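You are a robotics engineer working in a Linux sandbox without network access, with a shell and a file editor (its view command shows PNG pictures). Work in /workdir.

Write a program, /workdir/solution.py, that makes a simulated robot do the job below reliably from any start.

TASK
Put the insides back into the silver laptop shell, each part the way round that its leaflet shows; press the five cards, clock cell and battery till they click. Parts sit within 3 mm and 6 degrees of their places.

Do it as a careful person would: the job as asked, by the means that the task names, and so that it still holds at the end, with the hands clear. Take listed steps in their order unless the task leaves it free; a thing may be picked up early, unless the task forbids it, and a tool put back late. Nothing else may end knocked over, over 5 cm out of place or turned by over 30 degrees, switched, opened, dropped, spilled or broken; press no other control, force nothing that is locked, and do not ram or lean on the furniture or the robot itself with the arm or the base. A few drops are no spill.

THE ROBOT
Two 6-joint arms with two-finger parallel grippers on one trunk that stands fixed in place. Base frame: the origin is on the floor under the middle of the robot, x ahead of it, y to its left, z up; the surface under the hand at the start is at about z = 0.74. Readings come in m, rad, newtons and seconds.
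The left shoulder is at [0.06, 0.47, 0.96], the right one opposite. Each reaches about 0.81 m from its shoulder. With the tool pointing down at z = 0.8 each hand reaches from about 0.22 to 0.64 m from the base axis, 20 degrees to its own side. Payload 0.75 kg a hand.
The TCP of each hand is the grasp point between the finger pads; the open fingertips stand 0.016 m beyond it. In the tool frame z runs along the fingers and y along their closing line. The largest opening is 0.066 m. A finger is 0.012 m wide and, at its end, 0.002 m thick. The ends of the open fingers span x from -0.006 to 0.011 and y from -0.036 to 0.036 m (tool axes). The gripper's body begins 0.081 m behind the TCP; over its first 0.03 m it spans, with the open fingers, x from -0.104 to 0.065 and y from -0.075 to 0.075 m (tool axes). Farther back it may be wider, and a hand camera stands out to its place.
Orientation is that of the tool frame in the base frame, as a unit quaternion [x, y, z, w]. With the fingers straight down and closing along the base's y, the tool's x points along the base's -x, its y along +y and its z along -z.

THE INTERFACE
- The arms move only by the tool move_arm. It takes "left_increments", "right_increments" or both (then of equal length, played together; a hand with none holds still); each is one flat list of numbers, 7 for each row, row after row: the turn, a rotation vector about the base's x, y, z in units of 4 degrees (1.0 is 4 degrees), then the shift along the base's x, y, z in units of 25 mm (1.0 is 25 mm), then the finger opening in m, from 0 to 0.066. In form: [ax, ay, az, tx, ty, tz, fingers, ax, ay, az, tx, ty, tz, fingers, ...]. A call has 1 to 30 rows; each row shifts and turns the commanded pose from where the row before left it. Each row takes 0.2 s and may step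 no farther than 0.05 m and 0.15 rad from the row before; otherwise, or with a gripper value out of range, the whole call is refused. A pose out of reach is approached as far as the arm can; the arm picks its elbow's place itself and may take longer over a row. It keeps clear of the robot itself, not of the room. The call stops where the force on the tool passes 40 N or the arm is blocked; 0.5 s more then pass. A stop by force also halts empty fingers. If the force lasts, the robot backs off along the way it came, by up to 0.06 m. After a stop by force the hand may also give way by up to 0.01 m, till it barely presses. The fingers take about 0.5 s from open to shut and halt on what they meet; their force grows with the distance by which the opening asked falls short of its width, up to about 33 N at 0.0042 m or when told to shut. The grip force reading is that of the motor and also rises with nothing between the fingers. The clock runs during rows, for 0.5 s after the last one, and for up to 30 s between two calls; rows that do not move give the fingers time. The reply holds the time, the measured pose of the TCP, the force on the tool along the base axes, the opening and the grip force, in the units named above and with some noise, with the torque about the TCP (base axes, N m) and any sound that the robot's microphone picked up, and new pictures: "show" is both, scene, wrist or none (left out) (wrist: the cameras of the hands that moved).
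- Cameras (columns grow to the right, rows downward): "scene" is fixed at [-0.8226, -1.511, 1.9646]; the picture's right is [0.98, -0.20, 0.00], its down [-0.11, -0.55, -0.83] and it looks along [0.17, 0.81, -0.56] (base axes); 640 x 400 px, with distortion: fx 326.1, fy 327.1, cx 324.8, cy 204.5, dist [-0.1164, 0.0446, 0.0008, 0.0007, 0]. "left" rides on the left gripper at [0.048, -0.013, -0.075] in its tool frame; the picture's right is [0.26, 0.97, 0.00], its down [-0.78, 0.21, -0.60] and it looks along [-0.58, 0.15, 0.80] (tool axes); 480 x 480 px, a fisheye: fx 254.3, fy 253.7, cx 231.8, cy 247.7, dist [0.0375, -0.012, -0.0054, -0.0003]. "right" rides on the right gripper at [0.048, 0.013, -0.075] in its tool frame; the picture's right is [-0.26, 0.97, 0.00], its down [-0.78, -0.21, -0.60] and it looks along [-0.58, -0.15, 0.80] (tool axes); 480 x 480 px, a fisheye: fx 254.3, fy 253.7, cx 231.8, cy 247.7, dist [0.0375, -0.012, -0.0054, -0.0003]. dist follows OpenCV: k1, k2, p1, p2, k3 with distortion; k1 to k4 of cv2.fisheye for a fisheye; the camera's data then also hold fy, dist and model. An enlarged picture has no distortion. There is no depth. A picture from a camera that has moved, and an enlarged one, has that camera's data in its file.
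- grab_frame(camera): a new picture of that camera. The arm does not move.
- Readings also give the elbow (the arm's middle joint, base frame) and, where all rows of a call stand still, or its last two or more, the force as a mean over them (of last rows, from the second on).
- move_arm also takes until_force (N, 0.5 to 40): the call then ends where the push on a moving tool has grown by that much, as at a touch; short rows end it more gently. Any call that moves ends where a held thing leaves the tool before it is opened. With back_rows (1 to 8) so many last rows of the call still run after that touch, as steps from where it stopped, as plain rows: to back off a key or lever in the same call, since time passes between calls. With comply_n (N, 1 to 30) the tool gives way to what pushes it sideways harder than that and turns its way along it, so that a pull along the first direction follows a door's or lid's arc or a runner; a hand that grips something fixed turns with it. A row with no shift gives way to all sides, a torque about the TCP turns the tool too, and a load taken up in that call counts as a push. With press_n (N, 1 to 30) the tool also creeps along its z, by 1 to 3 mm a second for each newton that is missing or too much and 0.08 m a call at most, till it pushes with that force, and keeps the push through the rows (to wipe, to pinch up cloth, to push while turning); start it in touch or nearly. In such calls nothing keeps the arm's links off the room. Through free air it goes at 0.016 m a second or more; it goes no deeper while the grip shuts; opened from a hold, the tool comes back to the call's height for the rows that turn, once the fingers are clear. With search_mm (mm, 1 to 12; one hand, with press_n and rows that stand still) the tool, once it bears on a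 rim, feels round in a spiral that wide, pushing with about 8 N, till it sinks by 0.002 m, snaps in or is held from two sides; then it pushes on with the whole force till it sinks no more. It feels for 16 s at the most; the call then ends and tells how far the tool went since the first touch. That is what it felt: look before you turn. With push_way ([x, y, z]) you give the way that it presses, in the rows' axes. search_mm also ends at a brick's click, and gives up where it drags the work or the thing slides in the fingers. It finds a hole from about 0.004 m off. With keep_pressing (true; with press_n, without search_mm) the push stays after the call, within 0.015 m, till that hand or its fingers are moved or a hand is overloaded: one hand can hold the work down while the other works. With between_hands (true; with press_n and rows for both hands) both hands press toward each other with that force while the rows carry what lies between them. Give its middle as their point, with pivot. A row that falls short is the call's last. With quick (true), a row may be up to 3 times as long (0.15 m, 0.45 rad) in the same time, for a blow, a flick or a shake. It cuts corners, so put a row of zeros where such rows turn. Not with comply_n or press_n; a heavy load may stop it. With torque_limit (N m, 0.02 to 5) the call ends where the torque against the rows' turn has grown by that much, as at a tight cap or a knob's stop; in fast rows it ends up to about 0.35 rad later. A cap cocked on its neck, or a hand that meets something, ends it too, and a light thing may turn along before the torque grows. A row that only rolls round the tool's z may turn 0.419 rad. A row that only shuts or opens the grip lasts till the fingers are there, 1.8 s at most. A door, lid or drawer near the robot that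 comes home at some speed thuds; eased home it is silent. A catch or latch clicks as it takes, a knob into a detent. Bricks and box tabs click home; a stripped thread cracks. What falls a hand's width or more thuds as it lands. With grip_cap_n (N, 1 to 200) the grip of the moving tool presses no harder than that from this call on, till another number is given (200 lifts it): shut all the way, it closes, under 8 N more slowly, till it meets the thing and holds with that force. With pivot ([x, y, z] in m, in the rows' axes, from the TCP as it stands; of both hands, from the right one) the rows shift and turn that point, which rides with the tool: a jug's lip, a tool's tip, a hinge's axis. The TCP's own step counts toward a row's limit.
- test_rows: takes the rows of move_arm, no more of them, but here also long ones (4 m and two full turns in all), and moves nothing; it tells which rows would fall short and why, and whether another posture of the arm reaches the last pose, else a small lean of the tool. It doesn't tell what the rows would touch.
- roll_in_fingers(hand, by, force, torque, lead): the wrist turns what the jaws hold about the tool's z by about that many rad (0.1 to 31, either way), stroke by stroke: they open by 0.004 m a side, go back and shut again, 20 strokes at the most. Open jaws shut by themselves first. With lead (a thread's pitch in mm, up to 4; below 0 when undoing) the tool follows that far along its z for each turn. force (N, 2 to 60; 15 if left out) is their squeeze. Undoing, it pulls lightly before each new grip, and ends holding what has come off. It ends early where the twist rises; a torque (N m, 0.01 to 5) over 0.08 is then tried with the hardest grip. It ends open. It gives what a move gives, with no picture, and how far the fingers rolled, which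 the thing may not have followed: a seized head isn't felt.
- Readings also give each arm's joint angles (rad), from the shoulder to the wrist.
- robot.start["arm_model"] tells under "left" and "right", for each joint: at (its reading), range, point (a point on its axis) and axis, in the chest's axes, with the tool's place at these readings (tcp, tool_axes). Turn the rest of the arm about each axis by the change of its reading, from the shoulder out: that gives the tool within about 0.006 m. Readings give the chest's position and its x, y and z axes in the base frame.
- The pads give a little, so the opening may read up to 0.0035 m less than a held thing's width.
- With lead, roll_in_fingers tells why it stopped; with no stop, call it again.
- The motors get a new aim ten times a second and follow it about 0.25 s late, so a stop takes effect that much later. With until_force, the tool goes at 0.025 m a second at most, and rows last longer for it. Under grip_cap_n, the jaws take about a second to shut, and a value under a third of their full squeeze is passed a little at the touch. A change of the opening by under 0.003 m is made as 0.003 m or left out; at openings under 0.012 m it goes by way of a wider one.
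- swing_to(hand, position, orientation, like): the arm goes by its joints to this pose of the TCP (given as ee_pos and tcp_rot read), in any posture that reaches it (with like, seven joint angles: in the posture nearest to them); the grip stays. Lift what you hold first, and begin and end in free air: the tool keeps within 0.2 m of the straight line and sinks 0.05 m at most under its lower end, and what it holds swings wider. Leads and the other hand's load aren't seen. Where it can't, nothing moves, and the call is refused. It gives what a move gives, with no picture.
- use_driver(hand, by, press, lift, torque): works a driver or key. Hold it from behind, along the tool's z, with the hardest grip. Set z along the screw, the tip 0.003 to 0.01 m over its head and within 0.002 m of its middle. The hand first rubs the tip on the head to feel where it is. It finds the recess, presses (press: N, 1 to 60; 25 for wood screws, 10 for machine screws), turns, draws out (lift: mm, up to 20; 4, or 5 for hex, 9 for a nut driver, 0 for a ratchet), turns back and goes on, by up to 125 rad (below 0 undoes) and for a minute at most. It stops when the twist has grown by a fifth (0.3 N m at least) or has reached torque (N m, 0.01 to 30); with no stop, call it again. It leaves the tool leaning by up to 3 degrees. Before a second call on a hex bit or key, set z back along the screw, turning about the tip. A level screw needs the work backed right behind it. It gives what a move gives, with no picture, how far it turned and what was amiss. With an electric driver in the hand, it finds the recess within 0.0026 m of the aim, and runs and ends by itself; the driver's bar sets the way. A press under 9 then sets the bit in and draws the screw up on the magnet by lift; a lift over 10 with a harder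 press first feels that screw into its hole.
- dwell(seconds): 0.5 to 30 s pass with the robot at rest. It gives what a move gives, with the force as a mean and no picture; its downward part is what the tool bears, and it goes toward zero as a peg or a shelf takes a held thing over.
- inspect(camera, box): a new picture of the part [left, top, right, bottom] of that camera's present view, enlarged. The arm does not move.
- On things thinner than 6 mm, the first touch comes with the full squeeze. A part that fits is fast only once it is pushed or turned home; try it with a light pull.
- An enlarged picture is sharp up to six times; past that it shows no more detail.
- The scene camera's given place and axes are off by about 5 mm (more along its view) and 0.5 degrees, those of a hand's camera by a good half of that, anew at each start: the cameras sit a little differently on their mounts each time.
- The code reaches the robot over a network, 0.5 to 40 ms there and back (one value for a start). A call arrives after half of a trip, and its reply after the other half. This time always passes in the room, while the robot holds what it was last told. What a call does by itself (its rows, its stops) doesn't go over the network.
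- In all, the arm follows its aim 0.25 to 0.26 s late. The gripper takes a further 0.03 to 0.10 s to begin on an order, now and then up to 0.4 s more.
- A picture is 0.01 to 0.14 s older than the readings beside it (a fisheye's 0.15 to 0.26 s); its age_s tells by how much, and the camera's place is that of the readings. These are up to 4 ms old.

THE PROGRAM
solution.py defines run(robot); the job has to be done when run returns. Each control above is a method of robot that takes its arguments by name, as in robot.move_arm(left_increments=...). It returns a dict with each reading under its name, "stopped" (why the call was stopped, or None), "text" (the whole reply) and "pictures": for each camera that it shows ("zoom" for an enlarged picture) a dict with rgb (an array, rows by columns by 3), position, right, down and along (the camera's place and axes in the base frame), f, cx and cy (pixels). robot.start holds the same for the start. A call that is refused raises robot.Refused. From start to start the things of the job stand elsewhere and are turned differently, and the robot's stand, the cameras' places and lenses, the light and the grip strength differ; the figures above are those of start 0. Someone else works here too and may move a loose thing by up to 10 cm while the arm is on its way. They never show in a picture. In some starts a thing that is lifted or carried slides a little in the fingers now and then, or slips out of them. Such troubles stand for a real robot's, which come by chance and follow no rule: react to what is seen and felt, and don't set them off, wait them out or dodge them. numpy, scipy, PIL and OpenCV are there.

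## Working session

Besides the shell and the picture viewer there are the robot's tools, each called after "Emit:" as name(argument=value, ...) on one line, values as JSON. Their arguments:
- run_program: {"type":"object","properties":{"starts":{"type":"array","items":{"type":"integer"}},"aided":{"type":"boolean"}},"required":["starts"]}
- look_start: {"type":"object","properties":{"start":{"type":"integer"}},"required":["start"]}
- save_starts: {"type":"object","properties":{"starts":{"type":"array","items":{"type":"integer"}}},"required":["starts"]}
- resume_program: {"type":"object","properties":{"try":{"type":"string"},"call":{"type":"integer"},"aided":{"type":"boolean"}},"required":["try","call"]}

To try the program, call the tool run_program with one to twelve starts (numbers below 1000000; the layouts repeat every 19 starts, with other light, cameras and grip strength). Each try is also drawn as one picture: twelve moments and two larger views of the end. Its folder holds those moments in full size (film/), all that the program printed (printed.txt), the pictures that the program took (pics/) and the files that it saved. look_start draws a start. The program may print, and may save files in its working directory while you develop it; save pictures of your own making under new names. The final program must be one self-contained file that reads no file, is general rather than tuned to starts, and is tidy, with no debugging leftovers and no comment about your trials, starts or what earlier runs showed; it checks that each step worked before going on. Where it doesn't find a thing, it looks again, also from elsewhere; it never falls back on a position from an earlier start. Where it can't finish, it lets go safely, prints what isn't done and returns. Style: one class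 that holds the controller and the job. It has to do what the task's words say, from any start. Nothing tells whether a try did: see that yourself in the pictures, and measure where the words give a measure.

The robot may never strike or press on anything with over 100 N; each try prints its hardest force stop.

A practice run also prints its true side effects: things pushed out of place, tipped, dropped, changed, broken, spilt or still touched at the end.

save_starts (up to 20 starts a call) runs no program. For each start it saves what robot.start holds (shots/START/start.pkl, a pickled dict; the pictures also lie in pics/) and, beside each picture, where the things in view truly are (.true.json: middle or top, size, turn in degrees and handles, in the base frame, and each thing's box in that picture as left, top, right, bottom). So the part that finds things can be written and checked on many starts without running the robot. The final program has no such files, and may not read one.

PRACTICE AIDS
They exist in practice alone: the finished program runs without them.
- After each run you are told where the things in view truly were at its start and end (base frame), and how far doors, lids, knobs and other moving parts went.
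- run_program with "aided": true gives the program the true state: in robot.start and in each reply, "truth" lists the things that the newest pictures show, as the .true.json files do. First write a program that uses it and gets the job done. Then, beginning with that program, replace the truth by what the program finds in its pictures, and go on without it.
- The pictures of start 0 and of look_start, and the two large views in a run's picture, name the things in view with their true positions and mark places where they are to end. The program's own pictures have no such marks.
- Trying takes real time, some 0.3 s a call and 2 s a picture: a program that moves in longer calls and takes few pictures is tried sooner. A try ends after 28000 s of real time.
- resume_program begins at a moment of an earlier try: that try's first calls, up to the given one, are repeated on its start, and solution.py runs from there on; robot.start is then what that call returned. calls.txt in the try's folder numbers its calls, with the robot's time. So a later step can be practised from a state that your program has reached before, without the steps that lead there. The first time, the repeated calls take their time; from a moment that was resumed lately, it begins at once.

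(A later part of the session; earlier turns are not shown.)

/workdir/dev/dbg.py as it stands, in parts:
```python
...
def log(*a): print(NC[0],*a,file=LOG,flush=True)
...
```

Emit:
run_program(starts=[0,1,5,7], aided=true)

```text
start 0: the program ran to its end; ended at 5475 s after 3159 calls; force stops 0; side effects: none; picture: runs/048_start0/film.png
truly, at the start (base frame, m): silver laptop shell middle [0.413, 0.029, 0.749], turned 96.0 degrees; blue main board middle [0.376, 0.353, 0.748], turned -89.0 degrees; black blower middle [0.321, 0.521, 0.745], turned -95.0 degrees; disk caddy middle [0.444, 0.5, 0.745], turned -87.0 degrees; slim disc drive middle [0.39, -0.257, 0.747], turned -90.0 degrees; card reader middle [0.283, -0.407, 0.744], turned 92.0 degrees; small port board middle [0.433, -0.375, 0.744], turned -38.0 degrees; yellow charging jack middle [0.287, -0.315, 0.747], turned -154.0 degrees; small speaker middle [0.588, 0.287, 0.746], turned -88.0 degrees; left lid hinge middle [0.673, 0.413, 0.766], turned -49.0 degrees; small speaker middle [0.616, -0.101, 0.746], turned -66.0 degrees; right lid hinge middle [0.666, 0.35, 0.766], turned 83.0 degrees; copper heat pipe middle [0.56, 0.419, 0.753], turned -86.0 degrees; dual core chip middle [0.657, -0.416, 0.755], turned 5.0 degrees; long battery block middle [0.629, 0.092, 0.749], turned -76.0 degrees; memory card middle [0.639, -0.221, 0.754], turned -85.0 degrees
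truly, at the end (base frame, m): silver laptop shell middle [0.414, 0.032, 0.749], turned 95.0 degrees; blue main board middle [0.441, 0.011, 0.756], turned 95.0 degrees; black blower middle [0.393, -0.099, 0.749], turned 95.0 degrees; disk caddy middle [0.491, -0.106, 0.749], turned 95.0 degrees; slim disc drive middle [0.402, 0.152, 0.751], turned 95.0 degrees; small port board middle [0.492, 0.202, 0.748], turned 95.0 degrees; yellow charging jack middle [0.51, 0.176, 0.751], turned 95.0 degrees; small speaker middle [0.328, -0.109, 0.762], turned -85.0 degrees; left lid hinge middle [0.331, -0.136, 0.776], turned 94.0 degrees; small speaker middle [0.339, -0.091, 0.755], turned -85.0 degrees; right lid hinge middle [0.305, 0.185, 0.776], turned 95.0 degrees; copper heat pipe middle [0.392, -0.082, 0.752], turned 95.0 degrees; dual core chip middle [0.387, -0.029, 0.753], turned 95.0 degrees; long battery block middle [0.319, 0.024, 0.753], turned 95.0 degrees; memory card middle [0.478, 0.064, 0.754], turned 94.0 degrees; storage card middle [0.384, 0.013, 0.754], turned 94.0 degrees
Not done: the cell (the board is not where it was).
Not done: the speaker (it was not found).
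Not done: the speaker (it was not found).
t=5475 NOT DONE: [('cell', 'the board is not where it was'), ('speaker', 'it was not found'), ('speaker', 'it was not found')]

start 1: the program ran to its end; ended at 2397 s after 1309 calls; force stops 0; side effects: none; picture: runs/048_start1/film.png
truly, at the start (base frame, m): silver laptop shell middle [0.458, 0.088, 0.749], turned -91.0 degrees; blue main board middle [0.364, 0.393, 0.748], turned -89.0 degrees; black blower middle [0.284, 0.584, 0.745], turned -66.0 degrees; disk caddy middle [0.399, 0.586, 0.745], turned -6.0 degrees; slim disc drive middle [0.333, -0.215, 0.747], turned -113.0 degrees; card reader middle [0.367, -0.371, 0.744], turned 65.0 degrees; small port board middle [0.279, 0.043, 0.744], turned -32.0 degrees; yellow charging jack middle [0.483, -0.424, 0.747], turned 19.0 degrees; small speaker middle [0.713, 0.453, 0.746], turned -111.0 degrees; left lid hinge middle [0.637, 0.234, 0.766], turned -125.0 degrees; small speaker middle [0.73, -0.309, 0.746], turned 174.0 degrees; right lid hinge middle [0.777, 0.435, 0.766], turned -67.0 degrees; copper heat pipe middle [0.683, 0.33, 0.743], turned 18.0 degrees; dual core chip middle [0.568, -0.368, 0.755], turned 1.0 degrees; long battery block middle [0.65, 0.07, 0.749], turned -93.0 degrees; memory card middle [0.564, -0.172, 0.754], turned -89.0 degrees
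truly, at the end (base frame, m): silver laptop shell middle [0.459, 0.087, 0.749], turned -92.0 degrees; blue main board middle [0.434, 0.11, 0.756], turned -92.0 degrees; black blower middle [0.494, 0.214, 0.749], turned -91.0 degrees; disk caddy middle [0.397, 0.232, 0.749], turned -92.0 degrees; slim disc drive middle [0.457, -0.034, 0.751], turned -92.0 degrees; card reader middle [0.364, -0.002, 0.748], turned -92.0 degrees; small port board middle [0.362, -0.074, 0.748], turned -92.0 degrees; yellow charging jack middle [0.347, -0.046, 0.751], turned -92.0 degrees; small speaker middle [0.559, 0.206, 0.75], turned -92.0 degrees; left lid hinge middle [0.56, 0.245, 0.776], turned -93.0 degrees; small speaker middle [0.551, -0.038, 0.75], turned -92.0 degrees; right lid hinge middle [0.55, -0.076, 0.776], turned -92.0 degrees; copper heat pipe middle [0.495, 0.197, 0.752], turned -92.0 degrees; long battery block middle [0.554, 0.084, 0.753], turned -92.0 degrees; memory card middle [0.48, 0.059, 0.754], turned -92.0 degrees; radio card middle [0.419, 0.152, 0.754], turned -92.0 degrees
t=2397 NOT DONE: []

start 5: the program ran to its end; ended at 3592 s after 2043 calls; force stops 0; side effects: none; picture: runs/048_start5/film.png
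truly, at the start (base frame, m): silver laptop shell middle [0.421, -0.001, 0.749], turned -92.0 degrees; blue main board middle [0.39, 0.292, 0.748], turned -84.0 degrees; black blower middle [0.3, 0.489, 0.745], turned -53.0 degrees; disk caddy middle [0.425, 0.437, 0.745], turned -86.0 degrees; slim disc drive middle [0.322, -0.332, 0.747], turned 70.0 degrees; card reader middle [0.339, -0.49, 0.744], turned 92.0 degrees; small port board middle [0.251, -0.189, 0.744], turned -172.0 degrees; yellow charging jack middle [0.542, -0.523, 0.747], turned 69.0 degrees; small speaker middle [0.696, 0.371, 0.746], turned 19.0 degrees; left lid hinge middle [0.643, 0.273, 0.766], turned -96.0 degrees; small speaker middle [0.635, -0.166, 0.746], turned -45.0 degrees; right lid hinge middle [0.616, 0.174, 0.766], turned 48.0 degrees; copper heat pipe middle [0.589, 0.433, 0.743], turned 124.0 degrees; dual core chip middle [0.564, -0.45, 0.755], turned 3.0 degrees; long battery block middle [0.597, -0.02, 0.749], turned -86.0 degrees; memory card middle [0.552, -0.255, 0.754], turned -87.0 degrees
truly, at the end (base frame, m): silver laptop shell middle [0.422, -0.002, 0.749], turned -92.0 degrees; blue main board middle [0.398, 0.021, 0.756], turned -92.0 degrees; black blower middle [0.458, 0.124, 0.749], turned -92.0 degrees; disk caddy middle [0.361, 0.143, 0.749], turned -92.0 degrees; slim disc drive middle [0.419, -0.124, 0.751], turned -92.0 degrees; card reader middle [0.326, -0.091, 0.748], turned -92.0 degrees; small port board middle [0.324, -0.163, 0.748], turned -92.0 degrees; yellow charging jack middle [0.309, -0.135, 0.751], turned -92.0 degrees; small speaker middle [0.523, 0.116, 0.75], turned -92.0 degrees; left lid hinge middle [0.525, 0.154, 0.776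], turned -93.0 degrees; right lid hinge middle [0.512, -0.166, 0.776], turned -93.0 degrees; copper heat pipe middle [0.458, 0.107, 0.752], turned -92.0 degrees; dual core chip middle [0.456, 0.054, 0.753], turned -92.0 degrees; long battery block middle [0.517, -0.006, 0.753], turned -92.0 degrees; memory card middle [0.443, -0.031, 0.754], turned -92.0 degrees; memory card middle [0.355, -0.027, 0.754], turned -92.0 degrees
Not done: the pipe (it was not found).
Not done: the speaker (it has not stayed in its place).
Not done: the hinge (it was not found).
t=3592 NOT DONE: [('pipe', 'it was not found'), ('speaker', 'it has not stayed in its place'), ('hinge', 'it was not found')]

start 7: the program ran to its end; ended at 3271 s after 1919 calls; force stops 0; side effects: none; picture: runs/048_start7/film.png
truly, at the start (base frame, m): silver laptop shell middle [0.392, 0.04, 0.749], turned -90.0 degrees; blue main board middle [0.297, 0.33, 0.748], turned -96.0 degrees; black blower middle [0.275, 0.501, 0.745], turned 60.0 degrees; disk caddy middle [0.383, 0.509, 0.745], turned 6.0 degrees; slim disc drive middle [0.275, -0.223, 0.747], turned 1.0 degrees; card reader middle [0.348, -0.382, 0.744], turned -30.0 degrees; small port board middle [0.332, -0.456, 0.744], turned -95.0 degrees; yellow charging jack middle [0.268, -0.429, 0.747], turned 93.0 degrees; small speaker middle [0.708, 0.312, 0.746], turned 66.0 degrees; small speaker middle [0.625, -0.225, 0.746], turned -72.0 degrees; right lid hinge middle [0.626, 0.322, 0.766], turned 2.0 degrees; copper heat pipe middle [0.516, 0.317, 0.746], turned -72.0 degrees; dual core chip middle [0.531, -0.408, 0.755], turned 0.0 degrees; long battery block middle [0.592, -0.043, 0.749], turned 109.0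 degrees; memory card middle [0.531, -0.212, 0.754], turned -90.0 degrees; memory card middle [0.531, -0.277, 0.754], turned 90.0 degrees
truly, at the end (base frame, m): silver laptop shell middle [0.392, 0.041, 0.749], turned -90.0 degrees; blue main board middle [0.367, 0.063, 0.756], turned -90.0 degrees; black blower middle [0.424, 0.168, 0.749], turned -90.0 degrees; disk caddy middle [0.327, 0.184, 0.749], turned -90.0 degrees; slim disc drive middle [0.393, -0.08, 0.751], turned -91.0 degrees; card reader middle [0.299, -0.051, 0.748], turned -90.0 degrees; small port board middle [0.299, -0.123, 0.748], turned -90.0 degrees; yellow charging jack middle [0.283, -0.095, 0.751], turned -90.0 degrees; small speaker middle [0.489, 0.163, 0.75], turned 90.0 degrees; left lid hinge middle [0.442, 0.198, 0.766], turned -84.0 degrees; small speaker middle [0.487, -0.082, 0.75], turned -90.0 degrees; right lid hinge middle [0.487, -0.12, 0.776], turned -90.0 degrees; copper heat pipe middle [0.425, 0.151, 0.752], turned -90.0 degrees; dual core chip middle [0.425, 0.098, 0.753], turned -90.0 degrees; long battery block middle [0.487, 0.04, 0.753], turned -90.0 degrees; memory card middle [0.326, 0.014, 0.754], turned -91.0 degrees
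Not done: the pipe (it was not found).
Not done: the hinge (it was not found).
t=3271 NOT DONE: [('pipe', 'it was not found'), ('hinge', 'it was not found')]
```

```bash
cd /workdir; ls runs/048_start0 | grep -v -e '^fit' -e '^state' | head; du -sh runs; df -h . | tail -1; cat > dev/lg.sh <<'E'
# condensed log
grep -v -e '  fit ' -e '   lower' -e '   hop' -e ' > pick' -e ' > insert' -e '> spot' -e pinch "/workdir/runs/$1/log.txt" | cut -c1-${2:-150}
E
bash dev/lg.sh 048_start1 | head -220
```

```text
calls.txt
film
film.png
log.txt
pics
printed.txt
solution.py
5.1G	runs
/dev/vda        252G  6.9G   75G   9% /
0  > calibrate
44  > sweep
80 STATE blower t=166 cpu=45
82   at [288.9 582.6 1.0 | 0.0 0.1 -66.2] ([0.284, 0.584, 0.745], -66.0, 0)
82    route blower c0.7 left w60 tip[-0.  -0.1  3.5] lean6 
91    route blower c0.5 left w60 tip[0.2 0.  2.8] lean6 
117    inspect blower True [0.2 0.6 0.1 | -0.4 -0.1 -0.2][0.2 0.6 0.0 | -0.0 -0.0 -0.2]
117 STATE jack t=249 cpu=46
119   at [480.7 -426.3 0.8 | -0.0 0.1 19.0] ([0.483, -0.424, 0.747], 19.0, 0)
119    route jack c0.7 right w12 tip[-0.   0.1  7. ] lean6 
128    route jack c0.5 right w12 tip[0.  0.1 7.1] lean6 
149    inspect jack True [0.3 0.1 1.4 | -0.2 0.1 0.1][0.3 0.3 0.0 | -0.0 -0.0 0.1]
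149 STATE board t=303 cpu=48
151   at [366.9 392.3 -0.0 | -0.2 -0.1 -88.9] ([0.364, 0.393, 0.748], -89.0, 0) ([0.279, 0.043, 0.744], -32.0, 0)
151    route board c0.6 left w26 tip[-0.  0.  5.] lean0 
160    route board c0.3 left w26 tip[-0.1 -0.2  5.3] lean-0 
186    inspect board True [0.2 0.3 -0.6 | 0.3 -0.3 0.1][0.2 0.3 0.0 | -0.0 0.0 0.1]
186 STATE chip t=358 cpu=49
188   at [566.3 -370.7 14.7 | 0.2 0.2 0.8] ([0.568, -0.368, 0.755], 1.0, 0)
188    route chip c7.4 right w35 tip[-0.  -0.  -0.3] lean0 RELAY [276.9 -28.1 1.0 | 0.0 -0.0 178.4] 
196    route chip c7.2 right w35 tip[-0.2 -0.6  0. ] lean0 RELAY [276.9 -28.1 1.0 | 0.0 -0.0 178.4] 
196  > put_down right
214 STATE chip t=413 cpu=57
216   at [277.7 -27.5 5.1 | 0.7 -0.5 178.8] ([0.277, -0.028, 0.742], 179.0, 0)
216    route chip c0.9 left w35 tip[-0.   1.8  0.7] lean12 
226    route chip c7.0 left w35 tip[-0.   0.1 -0.9] lean12 RELAY [376.7 329.3 1.0 | 0.0 -0.0 88.4] 
226  > put_down left
233 STATE chip t=452 cpu=61
235   at [376.2 330.6 5.1 | 0.2 0.4 87.7] ([0.373, 0.331, 0.742], 88.0, 0)
235    route chip c0.8 left w35 tip[-0.   1.8  0.7] lean12 
244    route chip c0.6 left w35 tip[-0.1  0.9  0.7] lean12 
261    inspect chip True [0.4 -0.1 0.2 | 0.9 0.2 0.0][0.4 -0.1 0.0 | -0.0 -0.0 0.0]
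261 STATE pipe t=492 cpu=62
263   at [684.7 326.0 -6.2 | -0.0 2.9 17.7] ([0.683, 0.33, 0.743], 18.0, 5)
263    route pipe c1.2 left w8 tip[-8.9 28.  11.5] lean24 
270    route pipe c1.1 left w8 tip[-9.4 27.9 10.7] lean25 
294    inspect pipe True [0.9 -0.6 -1.7 | -1.4 -1.0 -0.4][0.8 -0.3 0.0 | -0.0 0.0 -0.2]
294 STATE memory t=540 cpu=63
296   at [563.8 -174.2 13.0 | -0.1 0.3 -89.2] ([0.564, -0.172, 0.754], -89.0, 0)
296    route memory c7.9 right w30 tip[0.  0.9 0.7] lean-12 RELAY [276.9 -28.1 1.0 | 0.0 0.0 -121.6] 
303    route memory c7.5 right w30 tip[0.  0.7 0.6] lean-11 RELAY [276.9 -28.1 1.0 | 0.0 0.0 -121.6] 
303  > put_down right
319 STATE memory t=587 cpu=71
321   at [276.9 -27.8 1.6 | -0.9 0.5 -121.4] ([0.276, -0.028, 0.741], -121.0, 0)
321    route memory c1.3 left w30 tip[0.  0.9 0.7] lean-12 
331    route memory c1.0 left w30 tip[0.3 0.8 0.7] lean-11 
348    inspect memory True [-0.3 -0.4 1.2 | -0.1 0.4 -0.5][-0.3 -0.4 0.0 | -0.0 -0.0 -0.5]
351    TEXT heard: snap
352    press memory True
352 STATE memory t=640 cpu=72
355   at [564.6 -239.3 13.0 | 0.4 0.2 90.9] ([0.48, 0.06, 0.754], -92.0, 0)
355    route memory c7.7 right w30 tip[ 0.  -0.4  0.2] lean-6 RELAY [276.9 -28.1 1.0 | 0.0 -0.0 178.4] 
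362    route memory c7.3 right w30 tip[ 0.   1.4 -0. ] lean-5 RELAY [276.9 -28.1 1.0 | 0.0 -0.0 178.4] 
362  > put_down right
377 STATE memory t=690 cpu=81
379   at [277.7 -28.5 1.9 | 1.2 0.5 178.0] ([0.48, 0.06, 0.754], -92.0, 0)
379    route memory c1.1 left w30 tip[-0.   0.4  0.2] lean6 
388    route memory c1.2 left w30 tip[-0.   0.  -0.1] lean6 
406    inspect memory True [-0.3 0.1 1.3 | 0.1 0.5 -0.1][-0.3 0.1 0.0 | 0.0 0.0 -0.1]
410    TEXT heard: snap
411    press memory True
411 STATE cell t=757 cpu=82
413   at [473.7 -303.6 13.7 | 0.1 -0.0 0.0]
413    route cell c1.3 right w20 tip[-0.   3.1  2.8] lean30 
423    route cell c1.4 right w20 tip[-0.4  2.7  1.5] lean29 
452    inspect cell True [0.2 -0.1 0.8 | -0.3 0.1 75.1][0.2 -0.1 0.0 | 0.0 0.0 75.1]
456    TEXT heard: snap
457    press cell True
457 STATE modem t=841 cpu=88
459   at [472.7 -240.4 13.8 | 0.2 -0.3 90.8]
459    route modem c7.1 right w22 tip[ 0.3 -0.   0.2] lean6 RELAY [276.9 -28.1 1.0 | 0.0 -0.0 118.4] 
467    route modem c6.9 right w22 tip[-0.5  0.1 -0.3] lean5 RELAY [276.9 -28.1 1.0 | 0.0 -0.0 118.4] 
467  > put_down right
478 STATE modem t=884 cpu=95
480   at [276.9 -28.0 2.0 | 1.2 -0.1 118.6]
480    route modem c0.6 left w22 tip[-0.3  0.   0.2] lean-6 
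490    route modem c0.4 left w22 tip[1.  0.4 0.2] lean-5 
509    inspect modem True [-0.2 -0.1 1.6 | -0.4 -0.3 0.3][-0.2 -0.1 0.0 | -0.0 0.0 0.3]
513    TEXT heard: snap
514    press modem True
514 STATE radio t=949 cpu=97
516   at [471.9 -175.2 13.6 | 0.5 1.0 -89.2]
516    route radio c7.1 right w27 tip[-0.3  0.   0.2] lean-6 RELAY [276.9 -28.1 1.0 | 0.0 0.0 -91.6] 
526    route radio c6.8 right w27 tip[ 0.6 -0.1 -1.3] lean-6 RELAY [276.9 -28.1 1.0 | 0.0 0.0 -91.6] 
526  > put_down right
542 STATE radio t=1003 cpu=104
544   at [277.1 -28.2 2.6 | -0.4 0.1 -91.8]
544    route radio c0.6 left w27 tip[ 0.3 -0.   0.2] lean6 
552    STOPPED stopped in row 5 (left hand): the held thing left the tool; the commanded pose is now the measured one
552 LETGO RuntimeError: it slipped out of the fingers
553  > follow_shell
555 STATE radio t=1030 cpu=105
557   at [276.8 -26.5 0.8 | 0.9 0.2 -91.9]
557    route radio c0.6 left w27 tip[ 0.3 -0.   0.2] lean6 
565    route radio c0.3 left w27 tip[ 2.1  0.1 -0. ] lean7 
582    inspect radio True [-0.3 -0.2 1.2 | -0.0 1.2 0.2][-0.3 -0.1 0.0 | 0.0 0.0 0.2]
586    TEXT heard: snap
587    press radio True
587 STATE storage t=1083 cpu=107
589   at [569.2 -302.2 13.1 | 0.1 0.3 -89.2]
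589    route storage c7.5 right w42 tip[-0.3  0.   0.2] lean-6 RELAY [276.9 -28.1 1.0 | 0.0 0.0 -91.6] 
597    route storage c7.1 right w42 tip[-0.4 -0.1 -2.2] lean-6 RELAY [276.9 -28.1 1.0 | 0.0 0.0 -91.6] 
597  > put_down right
607 STATE storage t=1130 cpu=114
609   at [277.4 -27.0 2.7 | -0.7 0.7 -91.9]
609    route storage c0.9 left w42 tip[ 0.8 -0.   0.7] lean12 
619    route storage c0.6 left w42 tip[0.8 0.2 1.1] lean12 
638    inspect storage True [-0.2 -0.2 1.3 | -0.0 0.1 0.8][-0.1 -0.2 -0.0 | 0.0 0.0 0.8]
641    TEXT heard: snap
642    press storage True
642 STATE port t=1189 cpu=115
644   at [280.4 43.3 1.3 | 0.3 1.0 -32.7] ([0.279, 0.043, 0.744], -32.0, 0)
644    route port c1.2 right w34 tip[5.1 0.  3. ] lean-6 
655    route port c0.8 right w34 tip[ 4.9 -0.2  3.1] lean-5 
674    inspect port True [-0.2 0.2 0.2 | -0.1 0.4 -0.1][-0.2 0.2 0.0 | -0.0 -0.0 -0.1]
674 STATE reader t=1237 cpu=117
676   at [365.0 -371.7 -0.5 | -0.7 -0.2 64.2] ([0.367, -0.371, 0.744], 65.0, 0)
676    route reader c1.0 right w54 tip[-0.  -3.7  3.5] lean12 
684    route reader c0.6 right w54 tip[-0.  -4.4  3.2] lean12 
719    inspect reader True [0.2 -0.3 -0.1 | -0.8 0.5 -0.0][0.2 -0.3 0.0 | -0.0 0.0 -0.0]
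719  > sweep
755 STATE caddy t=1354 cpu=130
757   at [403.7 583.9 0.3 | -0.4 0.3 -6.7] ([0.399, 0.586, 0.745], -6.0, 0)
764    shove left 169.7 to [348.4 424.7 0.3 | -0.3 0.4 -40.9]
764 STATE caddy t=1389 cpu=134
770   at [351.9 428.8 0.5 | -0.4 0.2 -19.2] ([0.349, 0.43, 0.745], -19.0, 0)
776    shove left 171.4 to [455.3 307.3 0.5 | -0.3 0.4 -91.6]
776 STATE caddy t=1416 cpu=138
778   at [450.0 312.4 0.5 | -0.3 0.9 -88.3] ([0.447, 0.314, 0.745], -88.0, 0)
778  > stand_up caddy
787  > follow_shell
789 STATE upright caddy t=1452 cpu=140
791   at [447.7 270.4 1.0 | -0.0 -0.0 -93.3] ([0.445, 0.273, 0.775], 89.0, 90)
791    route upright caddy c0.4 left w9 tip[-0.  -0.1 48.5] lean6 
800    route upright caddy c0.2 left w9 tip[ 0.4 -0.1 49.3] lean6 
815  > lay_down left
822    inspect caddy False [-1.6 -0.7 3.5 | -0.4 4.1 1.1][-1.6 -0.7 3.5 | -0.4 4.1 1.1]
822 STATE caddy t=1501 cpu=142
824   at [395.7 227.0 8.5 | 3.3 4.4 -90.2] ([0.393, 0.228, 0.752], -90.0, 6)
824  > nudge caddy
830    shove left 4.3 to [395.7 222.7 8.5 | 3.3 4.4 -90.2]
832    inspect caddy True [-0.1 0.2 0.4 | -0.8 2.1 -0.2][-0.1 0.2 0.0 | 0.0 -0.0 -0.2]
832 STATE drive t=1523 cpu=142
834   at [332.0 -215.8 -0.4 | 0.2 0.0 66.6] ([0.333, -0.215, 0.747], -113.0, 0)
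839    shove right 62.4 to [358.0 -166.4 -0.4 | 0.1 0.1 89.0]
839 STATE drive t=1540 cpu=144
842   at [350.6 -170.1 -0.1 | 0.3 -0.2 88.7] ([0.351, -0.17, 0.747], -91.0, 0)
842  > stand_up drive
850  > follow_shell
852 STATE upright drive t=1576 cpu=146
854   at [351.4 -102.2 0.7 | 0.0 0.0 88.0] ([0.351, -0.101, 0.804], -92.0, 90)
854    route upright drive c0.4 right w13 tip[ -0.    0.1 104.5] lean6 
866    route upright drive c0.2 right w13 tip[ -0.2   0.6 104.8] lean6 
880  > lay_down right
885    inspect drive False [-23.8 -0.1 -0.7 | 0.2 0.2 -0.4][-23.8 -0.1 -0.7 | 0.2 0.2 -0.4]
885 STATE drive t=1630 cpu=147
887   at [456.5 -59.0 3.7 | 0.1 0.3 87.6] ([0.456, -0.057, 0.751], -92.0, 0)
887  > nudge drive
893    shove right 26.2 to [457.4 -32.8 3.7 | 0.1 0.3 87.6]
895    inspect drive True [-0.7 0.0 -0.6 | 0.4 0.9 0.1][-0.7 0.0 0.0 | 0.0 -0.0 0.1]
895 STATE speaker t=1649 cpu=148
897   at [717.5 449.1 -0.6 | 0.4 -1.3 -111.0] ([0.713, 0.453, 0.746], -111.0, 0) ([0.73, -0.309, 0.746], 174.0, 0)
897    route speaker c1.2 left w24 tip[-0.   0.5  6. ] lean24 
907    route speaker c0.5 left w24 tip[-0.1 -0.5  4.1] lean24 
935    inspect speaker True [-0.3 0.3 0.7 | 0.2 0.4 -0.1][-0.2 0.1 0.0 | 0.0 -0.0 -0.1]
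935 STATE speaker t=1714 cpu=149
937   at [729.3 -313.1 -2.9 | 0.2 -1.0 -6.7] ([0.558, 0.207, 0.75], -92.0, 0) ([0.73, -0.309, 0.746], 174.0, 0)
937    route speaker c6.4 right w38 tip[ 0.8 -0.   8.5] lean30 RELAY [294.4 -359.0 1.0 | 0.0 0.0 -121.9] 
946    route speaker c4.7 right w38 tip[ 3.6  0.  10.3] lean31 RELAY [294.4 -359.0 1.0 | 0.0 0.0 -121.9] 
946  > put_down right
961 STATE speaker t=1766 cpu=156
963   at [294.2 -358.7 0.4 | -0.5 -0.1 -121.9] ([0.558, 0.207, 0.75], -92.0, 0) ([0.296, -0.358, 0.746], 58.0, 0)
963    route speaker c1.5 right w24 tip[-0.  -0.6  6.5] lean30 
972    route speaker c1.0 right w24 tip[ 0.1 -1.   5.5] lean30 
1000    inspect speaker True [0.0 0.5 -0.4 | 1.2 -3.5 178.9][0.1 0.6 0.0 | -0.0 -0.0 179.0]
1000 STATE battery t=1836 cpu=157
1003   at [651.9 67.8 0.0 | -1.0 -0.1 -93.8] ([0.65, 0.07, 0.749], -93.0, 0)
1003    route battery cinf left w59 tip[-89.1   0.5  12.4] lean-36 
1003  > make_room battery
1003 STATE hinge t=1844 cpu=160
1005   at [639.2 231.4 0.2 | 0.3 0.3 54.7] ([0.637, 0.234, 0.766], -125.0, 0) ([0.777, 0.435, 0.766], -67.0, 0)
1005    route hinge c4.2 left w6 tip[12.  -0.4 26.5] lean18 RELAY [470.4 415.5 1.0 | 0.0 0.0 -2.0] 
1015    route hinge c3.6 left w6 tip[12.1 -0.4 25.6] lean18 RELAY [471.5 445.5 1.0 | 0.0 0.0 -2.0] 
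1015  > put_down left
1026 STATE battery t=1895 cpu=165
1028   at [651.6 67.3 -0.2 | -1.1 -0.0 -93.7] ([0.65, 0.07, 0.749], -93.0, 0)
1028    route battery c14.5 left w59 tip[-89.1   0.5  12.4] lean-36 RELAY [631.6 247.3 -0.2 | -1.0 -0.1 -78.7] TOW
1037   SETBACK in pick the fingers missed it
1037 LETGO RuntimeError: the fingers missed it
1037  > follow_shell
1039 STATE battery t=1924 cpu=168
1045   at [671.7 62.0 -0.3 | -1.5 -0.0 -81.6] ([0.67, 0.065, 0.749], -81.0, 0)
1045    route battery c9.7 left w59 tip[-89.4   0.4  12. ] lean30 RELAY [651.7 242.0 -0.3 | -1.5 -0.2 -66.6] TOW
1054   SETBACK in pick the fingers missed it
1054 LETGO RuntimeError: the fingers missed it
1054  > follow_shell
1056 STATE battery t=1956 cpu=172
1058   at [670.7 57.4 -0.2 | -1.3 0.0 -80.8] ([0.669, 0.06, 0.749], -80.0, 0)
1058    route battery c9.7 left w59 tip[-89.4   0.4  12. ] lean30 RELAY [630.7 237.4 -0.2 | -1.3 0.0 -80.8] TOW
1068   SETBACK in pick the fingers missed it
1068 LETGO RuntimeError: the fingers missed it
1068  > follow_shell
1070 STATE battery t=1984 cpu=175
1072   at [677.2 56.6 -0.2 | -1.2 -0.0 -77.4] ([0.676, 0.06, 0.749], -77.0, 0)
1072    route battery c9.6 left w59 tip[-89.4   0.4  12. ] lean30 RELAY [637.2 236.6 -0.2 | -1.2 -0.0 -77.4] TOW
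1083 STATE battery t=2015 cpu=178
1089   at [657.6 231.5 0.7 | -0.0 -0.6 -64.5] ([0.655, 0.234, 0.749], -64.0, 0)
1089    route battery c1.6 left w44 tip[ 0.6 -0.  12. ] lean30 
1099    route battery c0.9 left w44 tip[ 0.9 -0.3 11.1] lean30 
1144    inspect battery True [-0.9 -0.4 1.1 | -1.2 0.1 -0.1][-0.9 -0.4 0.0 | 0.0 -0.0 -0.1]
1149    TEXT heard: snap
1150    press battery True
1159 STATE hinge t=2131 cpu=183
1161   at [470.2 445.3 0.6 | 0.1 0.2 -2.2] ([0.467, 0.447, 0.766], 178.0, 0) ([0.777, 0.435, 0.766], -67.0, 0)
1161    route hinge c0.5 left w6 tip[12.  -0.1 25.5] lean-6 
1170    route hinge c0.3 left w6 tip[11.6  0.1 24.4] lean-6 
1188    inspect hinge True [-0.4 -0.8 -0.3 | 0.2 0.3 -1.1][-0.4 -0.8 0.0 | 0.0 0.0 -1.1]
1188 STATE hinge t=2178 cpu=185
1190   at [781.1 431.8 1.1 | 0.1 -0.3 -67.4] ([0.56, 0.245, 0.776], -93.0, 0) ([0.777, 0.435, 0.766], -67.0, 0)
1190    route hinge c16.4 left w15 tip[12.4  0.7 28.3] lean-42 RELAY [304.7 -58.7 1.0 | 0.0 0.0 -92.1] ROUGH
```

View /workdir/runs/048_start1/film.png

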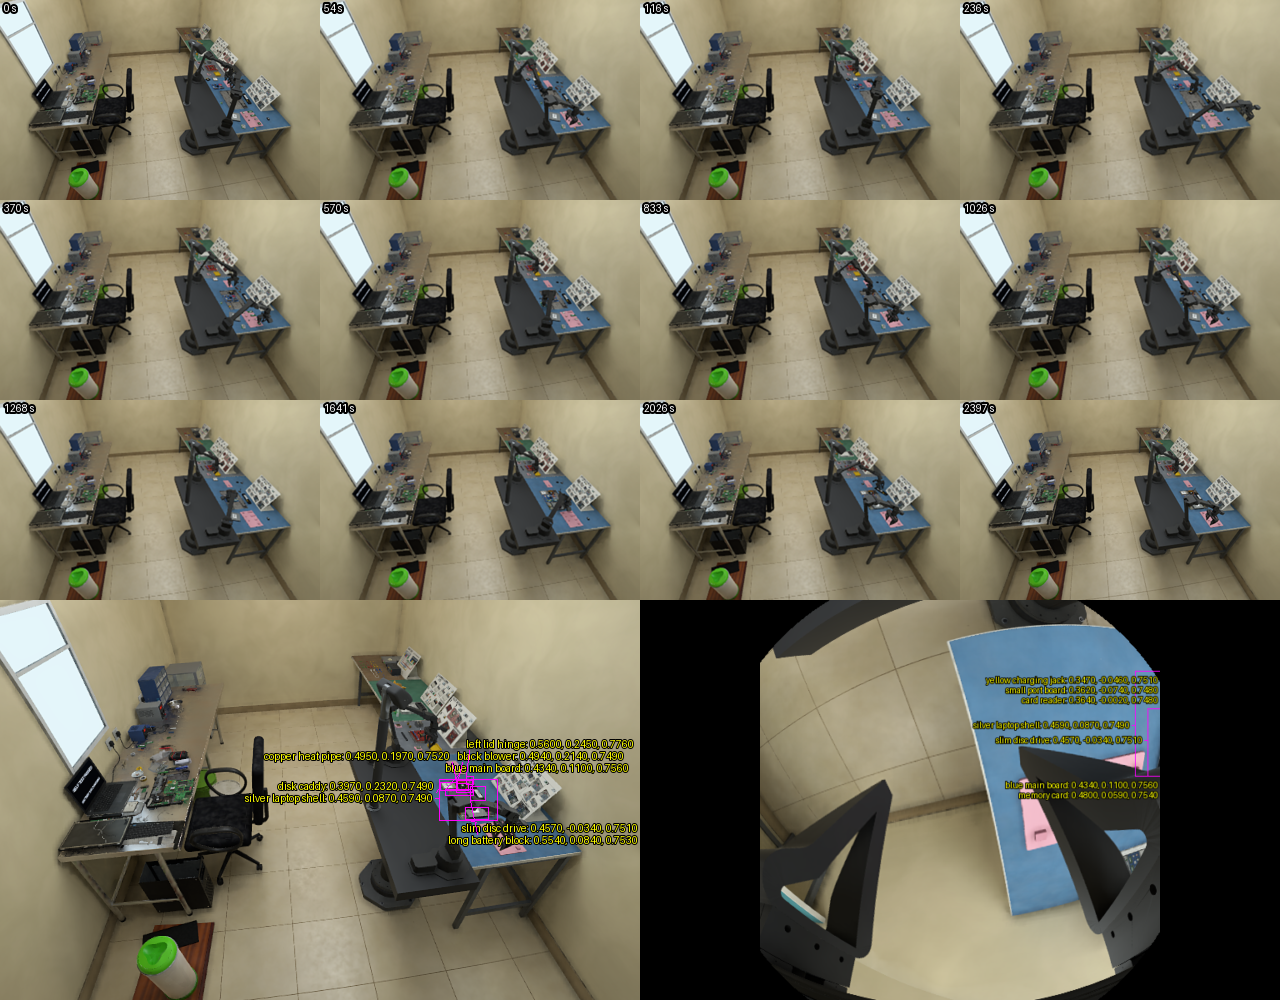

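```bash
cd /workdir; awk '$1>=1028 && $1<=1145' runs/048_start1/log.txt | cut -c1-150 | grep -v 'fit' | head -70; echo; bash dev/lg.sh 048_start1 | tail -32
```

```text
1028   at [651.6 67.3 -0.2 | -1.1 -0.0 -93.7] ([0.65, 0.07, 0.749], -93.0, 0)
1028    route battery c14.5 left w59 tip[-89.1   0.5  12.4] lean-36 RELAY [631.6 247.3 -0.2 | -1.0 -0.1 -78.7] TOW
1028  > pick battery
1033    lower h 0.2 miss [ 2.7 -0.7 -0.2  1.5] bear 2.7/2.8
1034    pinch gap 46.5 F 32.9
1037   SETBACK in pick the fingers missed it
1037 LETGO RuntimeError: the fingers missed it
1037  > follow_shell
1039 STATE battery t=1924 cpu=168
1043  > spot battery
1045   at [671.7 62.0 -0.3 | -1.5 -0.0 -81.6] ([0.67, 0.065, 0.749], -81.0, 0)
1045    route battery c9.7 left w59 tip[-89.4   0.4  12. ] lean30 RELAY [651.7 242.0 -0.3 | -1.5 -0.2 -66.6] TOW
1045  > pick battery
1050    lower h 9.1 miss [-1.6  0.7 -9.1 -3.2] bear 0.7/-1.7
1051    pinch gap 0.0 F 23.7
1054   SETBACK in pick the fingers missed it
1054 LETGO RuntimeError: the fingers missed it
1054  > follow_shell
1056 STATE battery t=1956 cpu=172
1058   at [670.7 57.4 -0.2 | -1.3 0.0 -80.8] ([0.669, 0.06, 0.749], -80.0, 0)
1058    route battery c9.7 left w59 tip[-89.4   0.4  12. ] lean30 RELAY [630.7 237.4 -0.2 | -1.3 0.0 -80.8] TOW
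1058  > pick battery
1063    lower h -1.2 miss [ 1.7 -1.   1.2 -3.1] bear 2.9/5.1
1064    hop miss [ 0.1  0.5 -0.2  3.6]
1064    lower h 0.2 miss [ 0.1  0.5 -0.2  3.6] bear 1.4/5.1
1065    pinch gap 50.8 F 32.7
1068   SETBACK in pick the fingers missed it
1068 LETGO RuntimeError: the fingers missed it
1068  > follow_shell
1070 STATE battery t=1984 cpu=175
1072   at [677.2 56.6 -0.2 | -1.2 -0.0 -77.4] ([0.676, 0.06, 0.749], -77.0, 0)
1072    route battery c9.6 left w59 tip[-89.4   0.4  12. ] lean30 RELAY [637.2 236.6 -0.2 | -1.2 -0.0 -77.4] TOW
1072  > pick battery
1078    lower h 0.0 miss [-0.1 -0.5 -0.  -3.7] bear 3.0/5.1
1079    pinch gap 52.2 F 32.7
1083 STATE battery t=2015 cpu=178
1087  > spot battery
1089   at [657.6 231.5 0.7 | -0.0 -0.6 -64.5] ([0.655, 0.234, 0.749], -64.0, 0)
1089    route battery c1.6 left w44 tip[ 0.6 -0.  12. ] lean30 
1089  > pick battery
1096    lower h -0.8 miss [0.7 0.1 0.8 2.6] bear 2.6/5.5
1097    pinch gap 43.7 F 33.0
1099    route battery c0.9 left w44 tip[ 0.9 -0.3 11.1] lean30 
1099  > insert left
1116    lower h 7.7 miss [-0.3 -0.  -7.7  0.7] bear 2.2/2.2
1117    hop miss [ 0.4 -0.8 -7.5 -0.9]
1119    lower h 7.4 miss [ 0.3 -0.7 -7.4 -0.9] bear 2.2/2.2
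1120    hop miss [-0.1  0.7 -8.1  0.3]
1124    lower h 6.2 miss [-0.6 -0.7 -6.2 -2.7] bear 3.1/2.2
1125    hop miss [-0.4  1.1 -6.6 -1.7]
1132    lower h 6.3 miss [-0.   0.1 -6.3 -0.6] bear 3.0/2.2
1133    hop miss [-1.1 -0.5 -5.6 -1. ]
1137    lower h 3.8 miss [-1.4 -0.7 -3.8 -2.6] bear 3.5/2.2
1144    inspect battery True [-0.9 -0.4 1.1 | -1.2 0.1 -0.1][-0.9 -0.4 0.0 | 0.0 -0.0 -0.1]

1161   at [470.2 445.3 0.6 | 0.1 0.2 -2.2] ([0.467, 0.447, 0.766], 178.0, 0) ([0.777, 0.435, 0.766], -67.0, 0)
1161    route hinge c0.5 left w6 tip[12.  -0.1 25.5] lean-6 
1170    route hinge c0.3 left w6 tip[11.6  0.1 24.4] lean-6 
1188    inspect hinge True [-0.4 -0.8 -0.3 | 0.2 0.3 -1.1][-0.4 -0.8 0.0 | 0.0 0.0 -1.1]
1188 STATE hinge t=2178 cpu=185
1190   at [781.1 431.8 1.1 | 0.1 -0.3 -67.4] ([0.56, 0.245, 0.776], -93.0, 0) ([0.777, 0.435, 0.766], -67.0, 0)
1190    route hinge c16.4 left w15 tip[12.4  0.7 28.3] lean-42 RELAY [304.7 -58.7 1.0 | 0.0 0.0 -92.1] ROUGH
1202   SETBACK in pick the fingers missed it
1202 LETGO RuntimeError: the fingers missed it
1202  > follow_shell
1204 STATE hinge t=2208 cpu=188
1210   at [785.9 434.1 1.0 | 0.1 -0.4 -97.6] ([0.56, 0.245, 0.776], -93.0, 0) ([0.782, 0.438, 0.766], -97.0, 0)
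1210    route hinge c13.2 left w6 tip[12.   0.8 28.3] lean-42 RELAY [307.2 1.9 1.0 | 0.0 0.0 -92.2] ROUGH
1223  > put_down left
1241 STATE hinge t=2268 cpu=193
1243   at [308.0 2.0 0.6 | -0.1 0.2 -92.6] ([0.56, 0.245, 0.776], -93.0, 0) ([0.307, 0.002, 0.766], -92.0, 0)
1243    route hinge c0.8 right w6 tip[12.   0.4 26.5] lean18 
1258    route hinge c0.4 right w6 tip[12.  -0.1 23. ] lean19 
1282    inspect hinge True [-0.4 0.3 0.1 | 0.2 1.4 0.3][-0.4 0.3 -0.0 | -0.0 -0.0 0.3]
1282  > review
1284    inspect jack True [0.3 0.5 0.8 | 0.5 -0.1 -0.1][0.3 0.4 0.0 | -0.0 -0.0 -0.1]
1287    inspect pipe True [1.3 -0.8 -1.6 | -0.6 -0.2 -0.5][1.2 -0.6 0.0 | 0.0 -0.0 -0.3]
1289    inspect port True [0.2 0.3 -0.2 | -0.2 1.1 0.1][0.2 0.3 0.0 | -0.0 -0.0 0.1]
1291    inspect reader True [0.2 0.1 -0.2 | -0.5 0.0 -0.1][0.2 0.1 0.0 | 0.0 -0.0 -0.1]
1293    inspect caddy True [0.3 -0.1 -0.4 | -0.5 0.6 -0.1][0.3 -0.1 0.0 | 0.0 -0.0 -0.1]
1296    inspect drive True [-0.7 0.2 -0.5 | 0.2 0.2 -0.1][-0.7 0.2 -0.0 | -0.0 0.0 -0.1]
1299    inspect speaker True [-0.2 0.1 0.7 | -0.5 0.3 0.0][-0.2 0.1 0.0 | 0.0 -0.0 0.0]
1302    inspect speaker True [0.1 -0.4 0.2 | 0.4 0.5 179.9][0.1 -0.4 -0.0 | -0.0 -0.0 179.9]
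1305    inspect hinge True [-0.4 -0.7 -0.1 | 0.0 0.3 -1.2][-0.4 -0.7 -0.0 | -0.0 0.0 -1.2]
1307    inspect hinge True [-0.2 0.6 -0.6 | 0.1 0.4 0.3][-0.2 0.6 0.0 | -0.0 -0.0 0.3]
1307 LETGO NoneType: None
1309 STATE end t=2397 cpu=196
```

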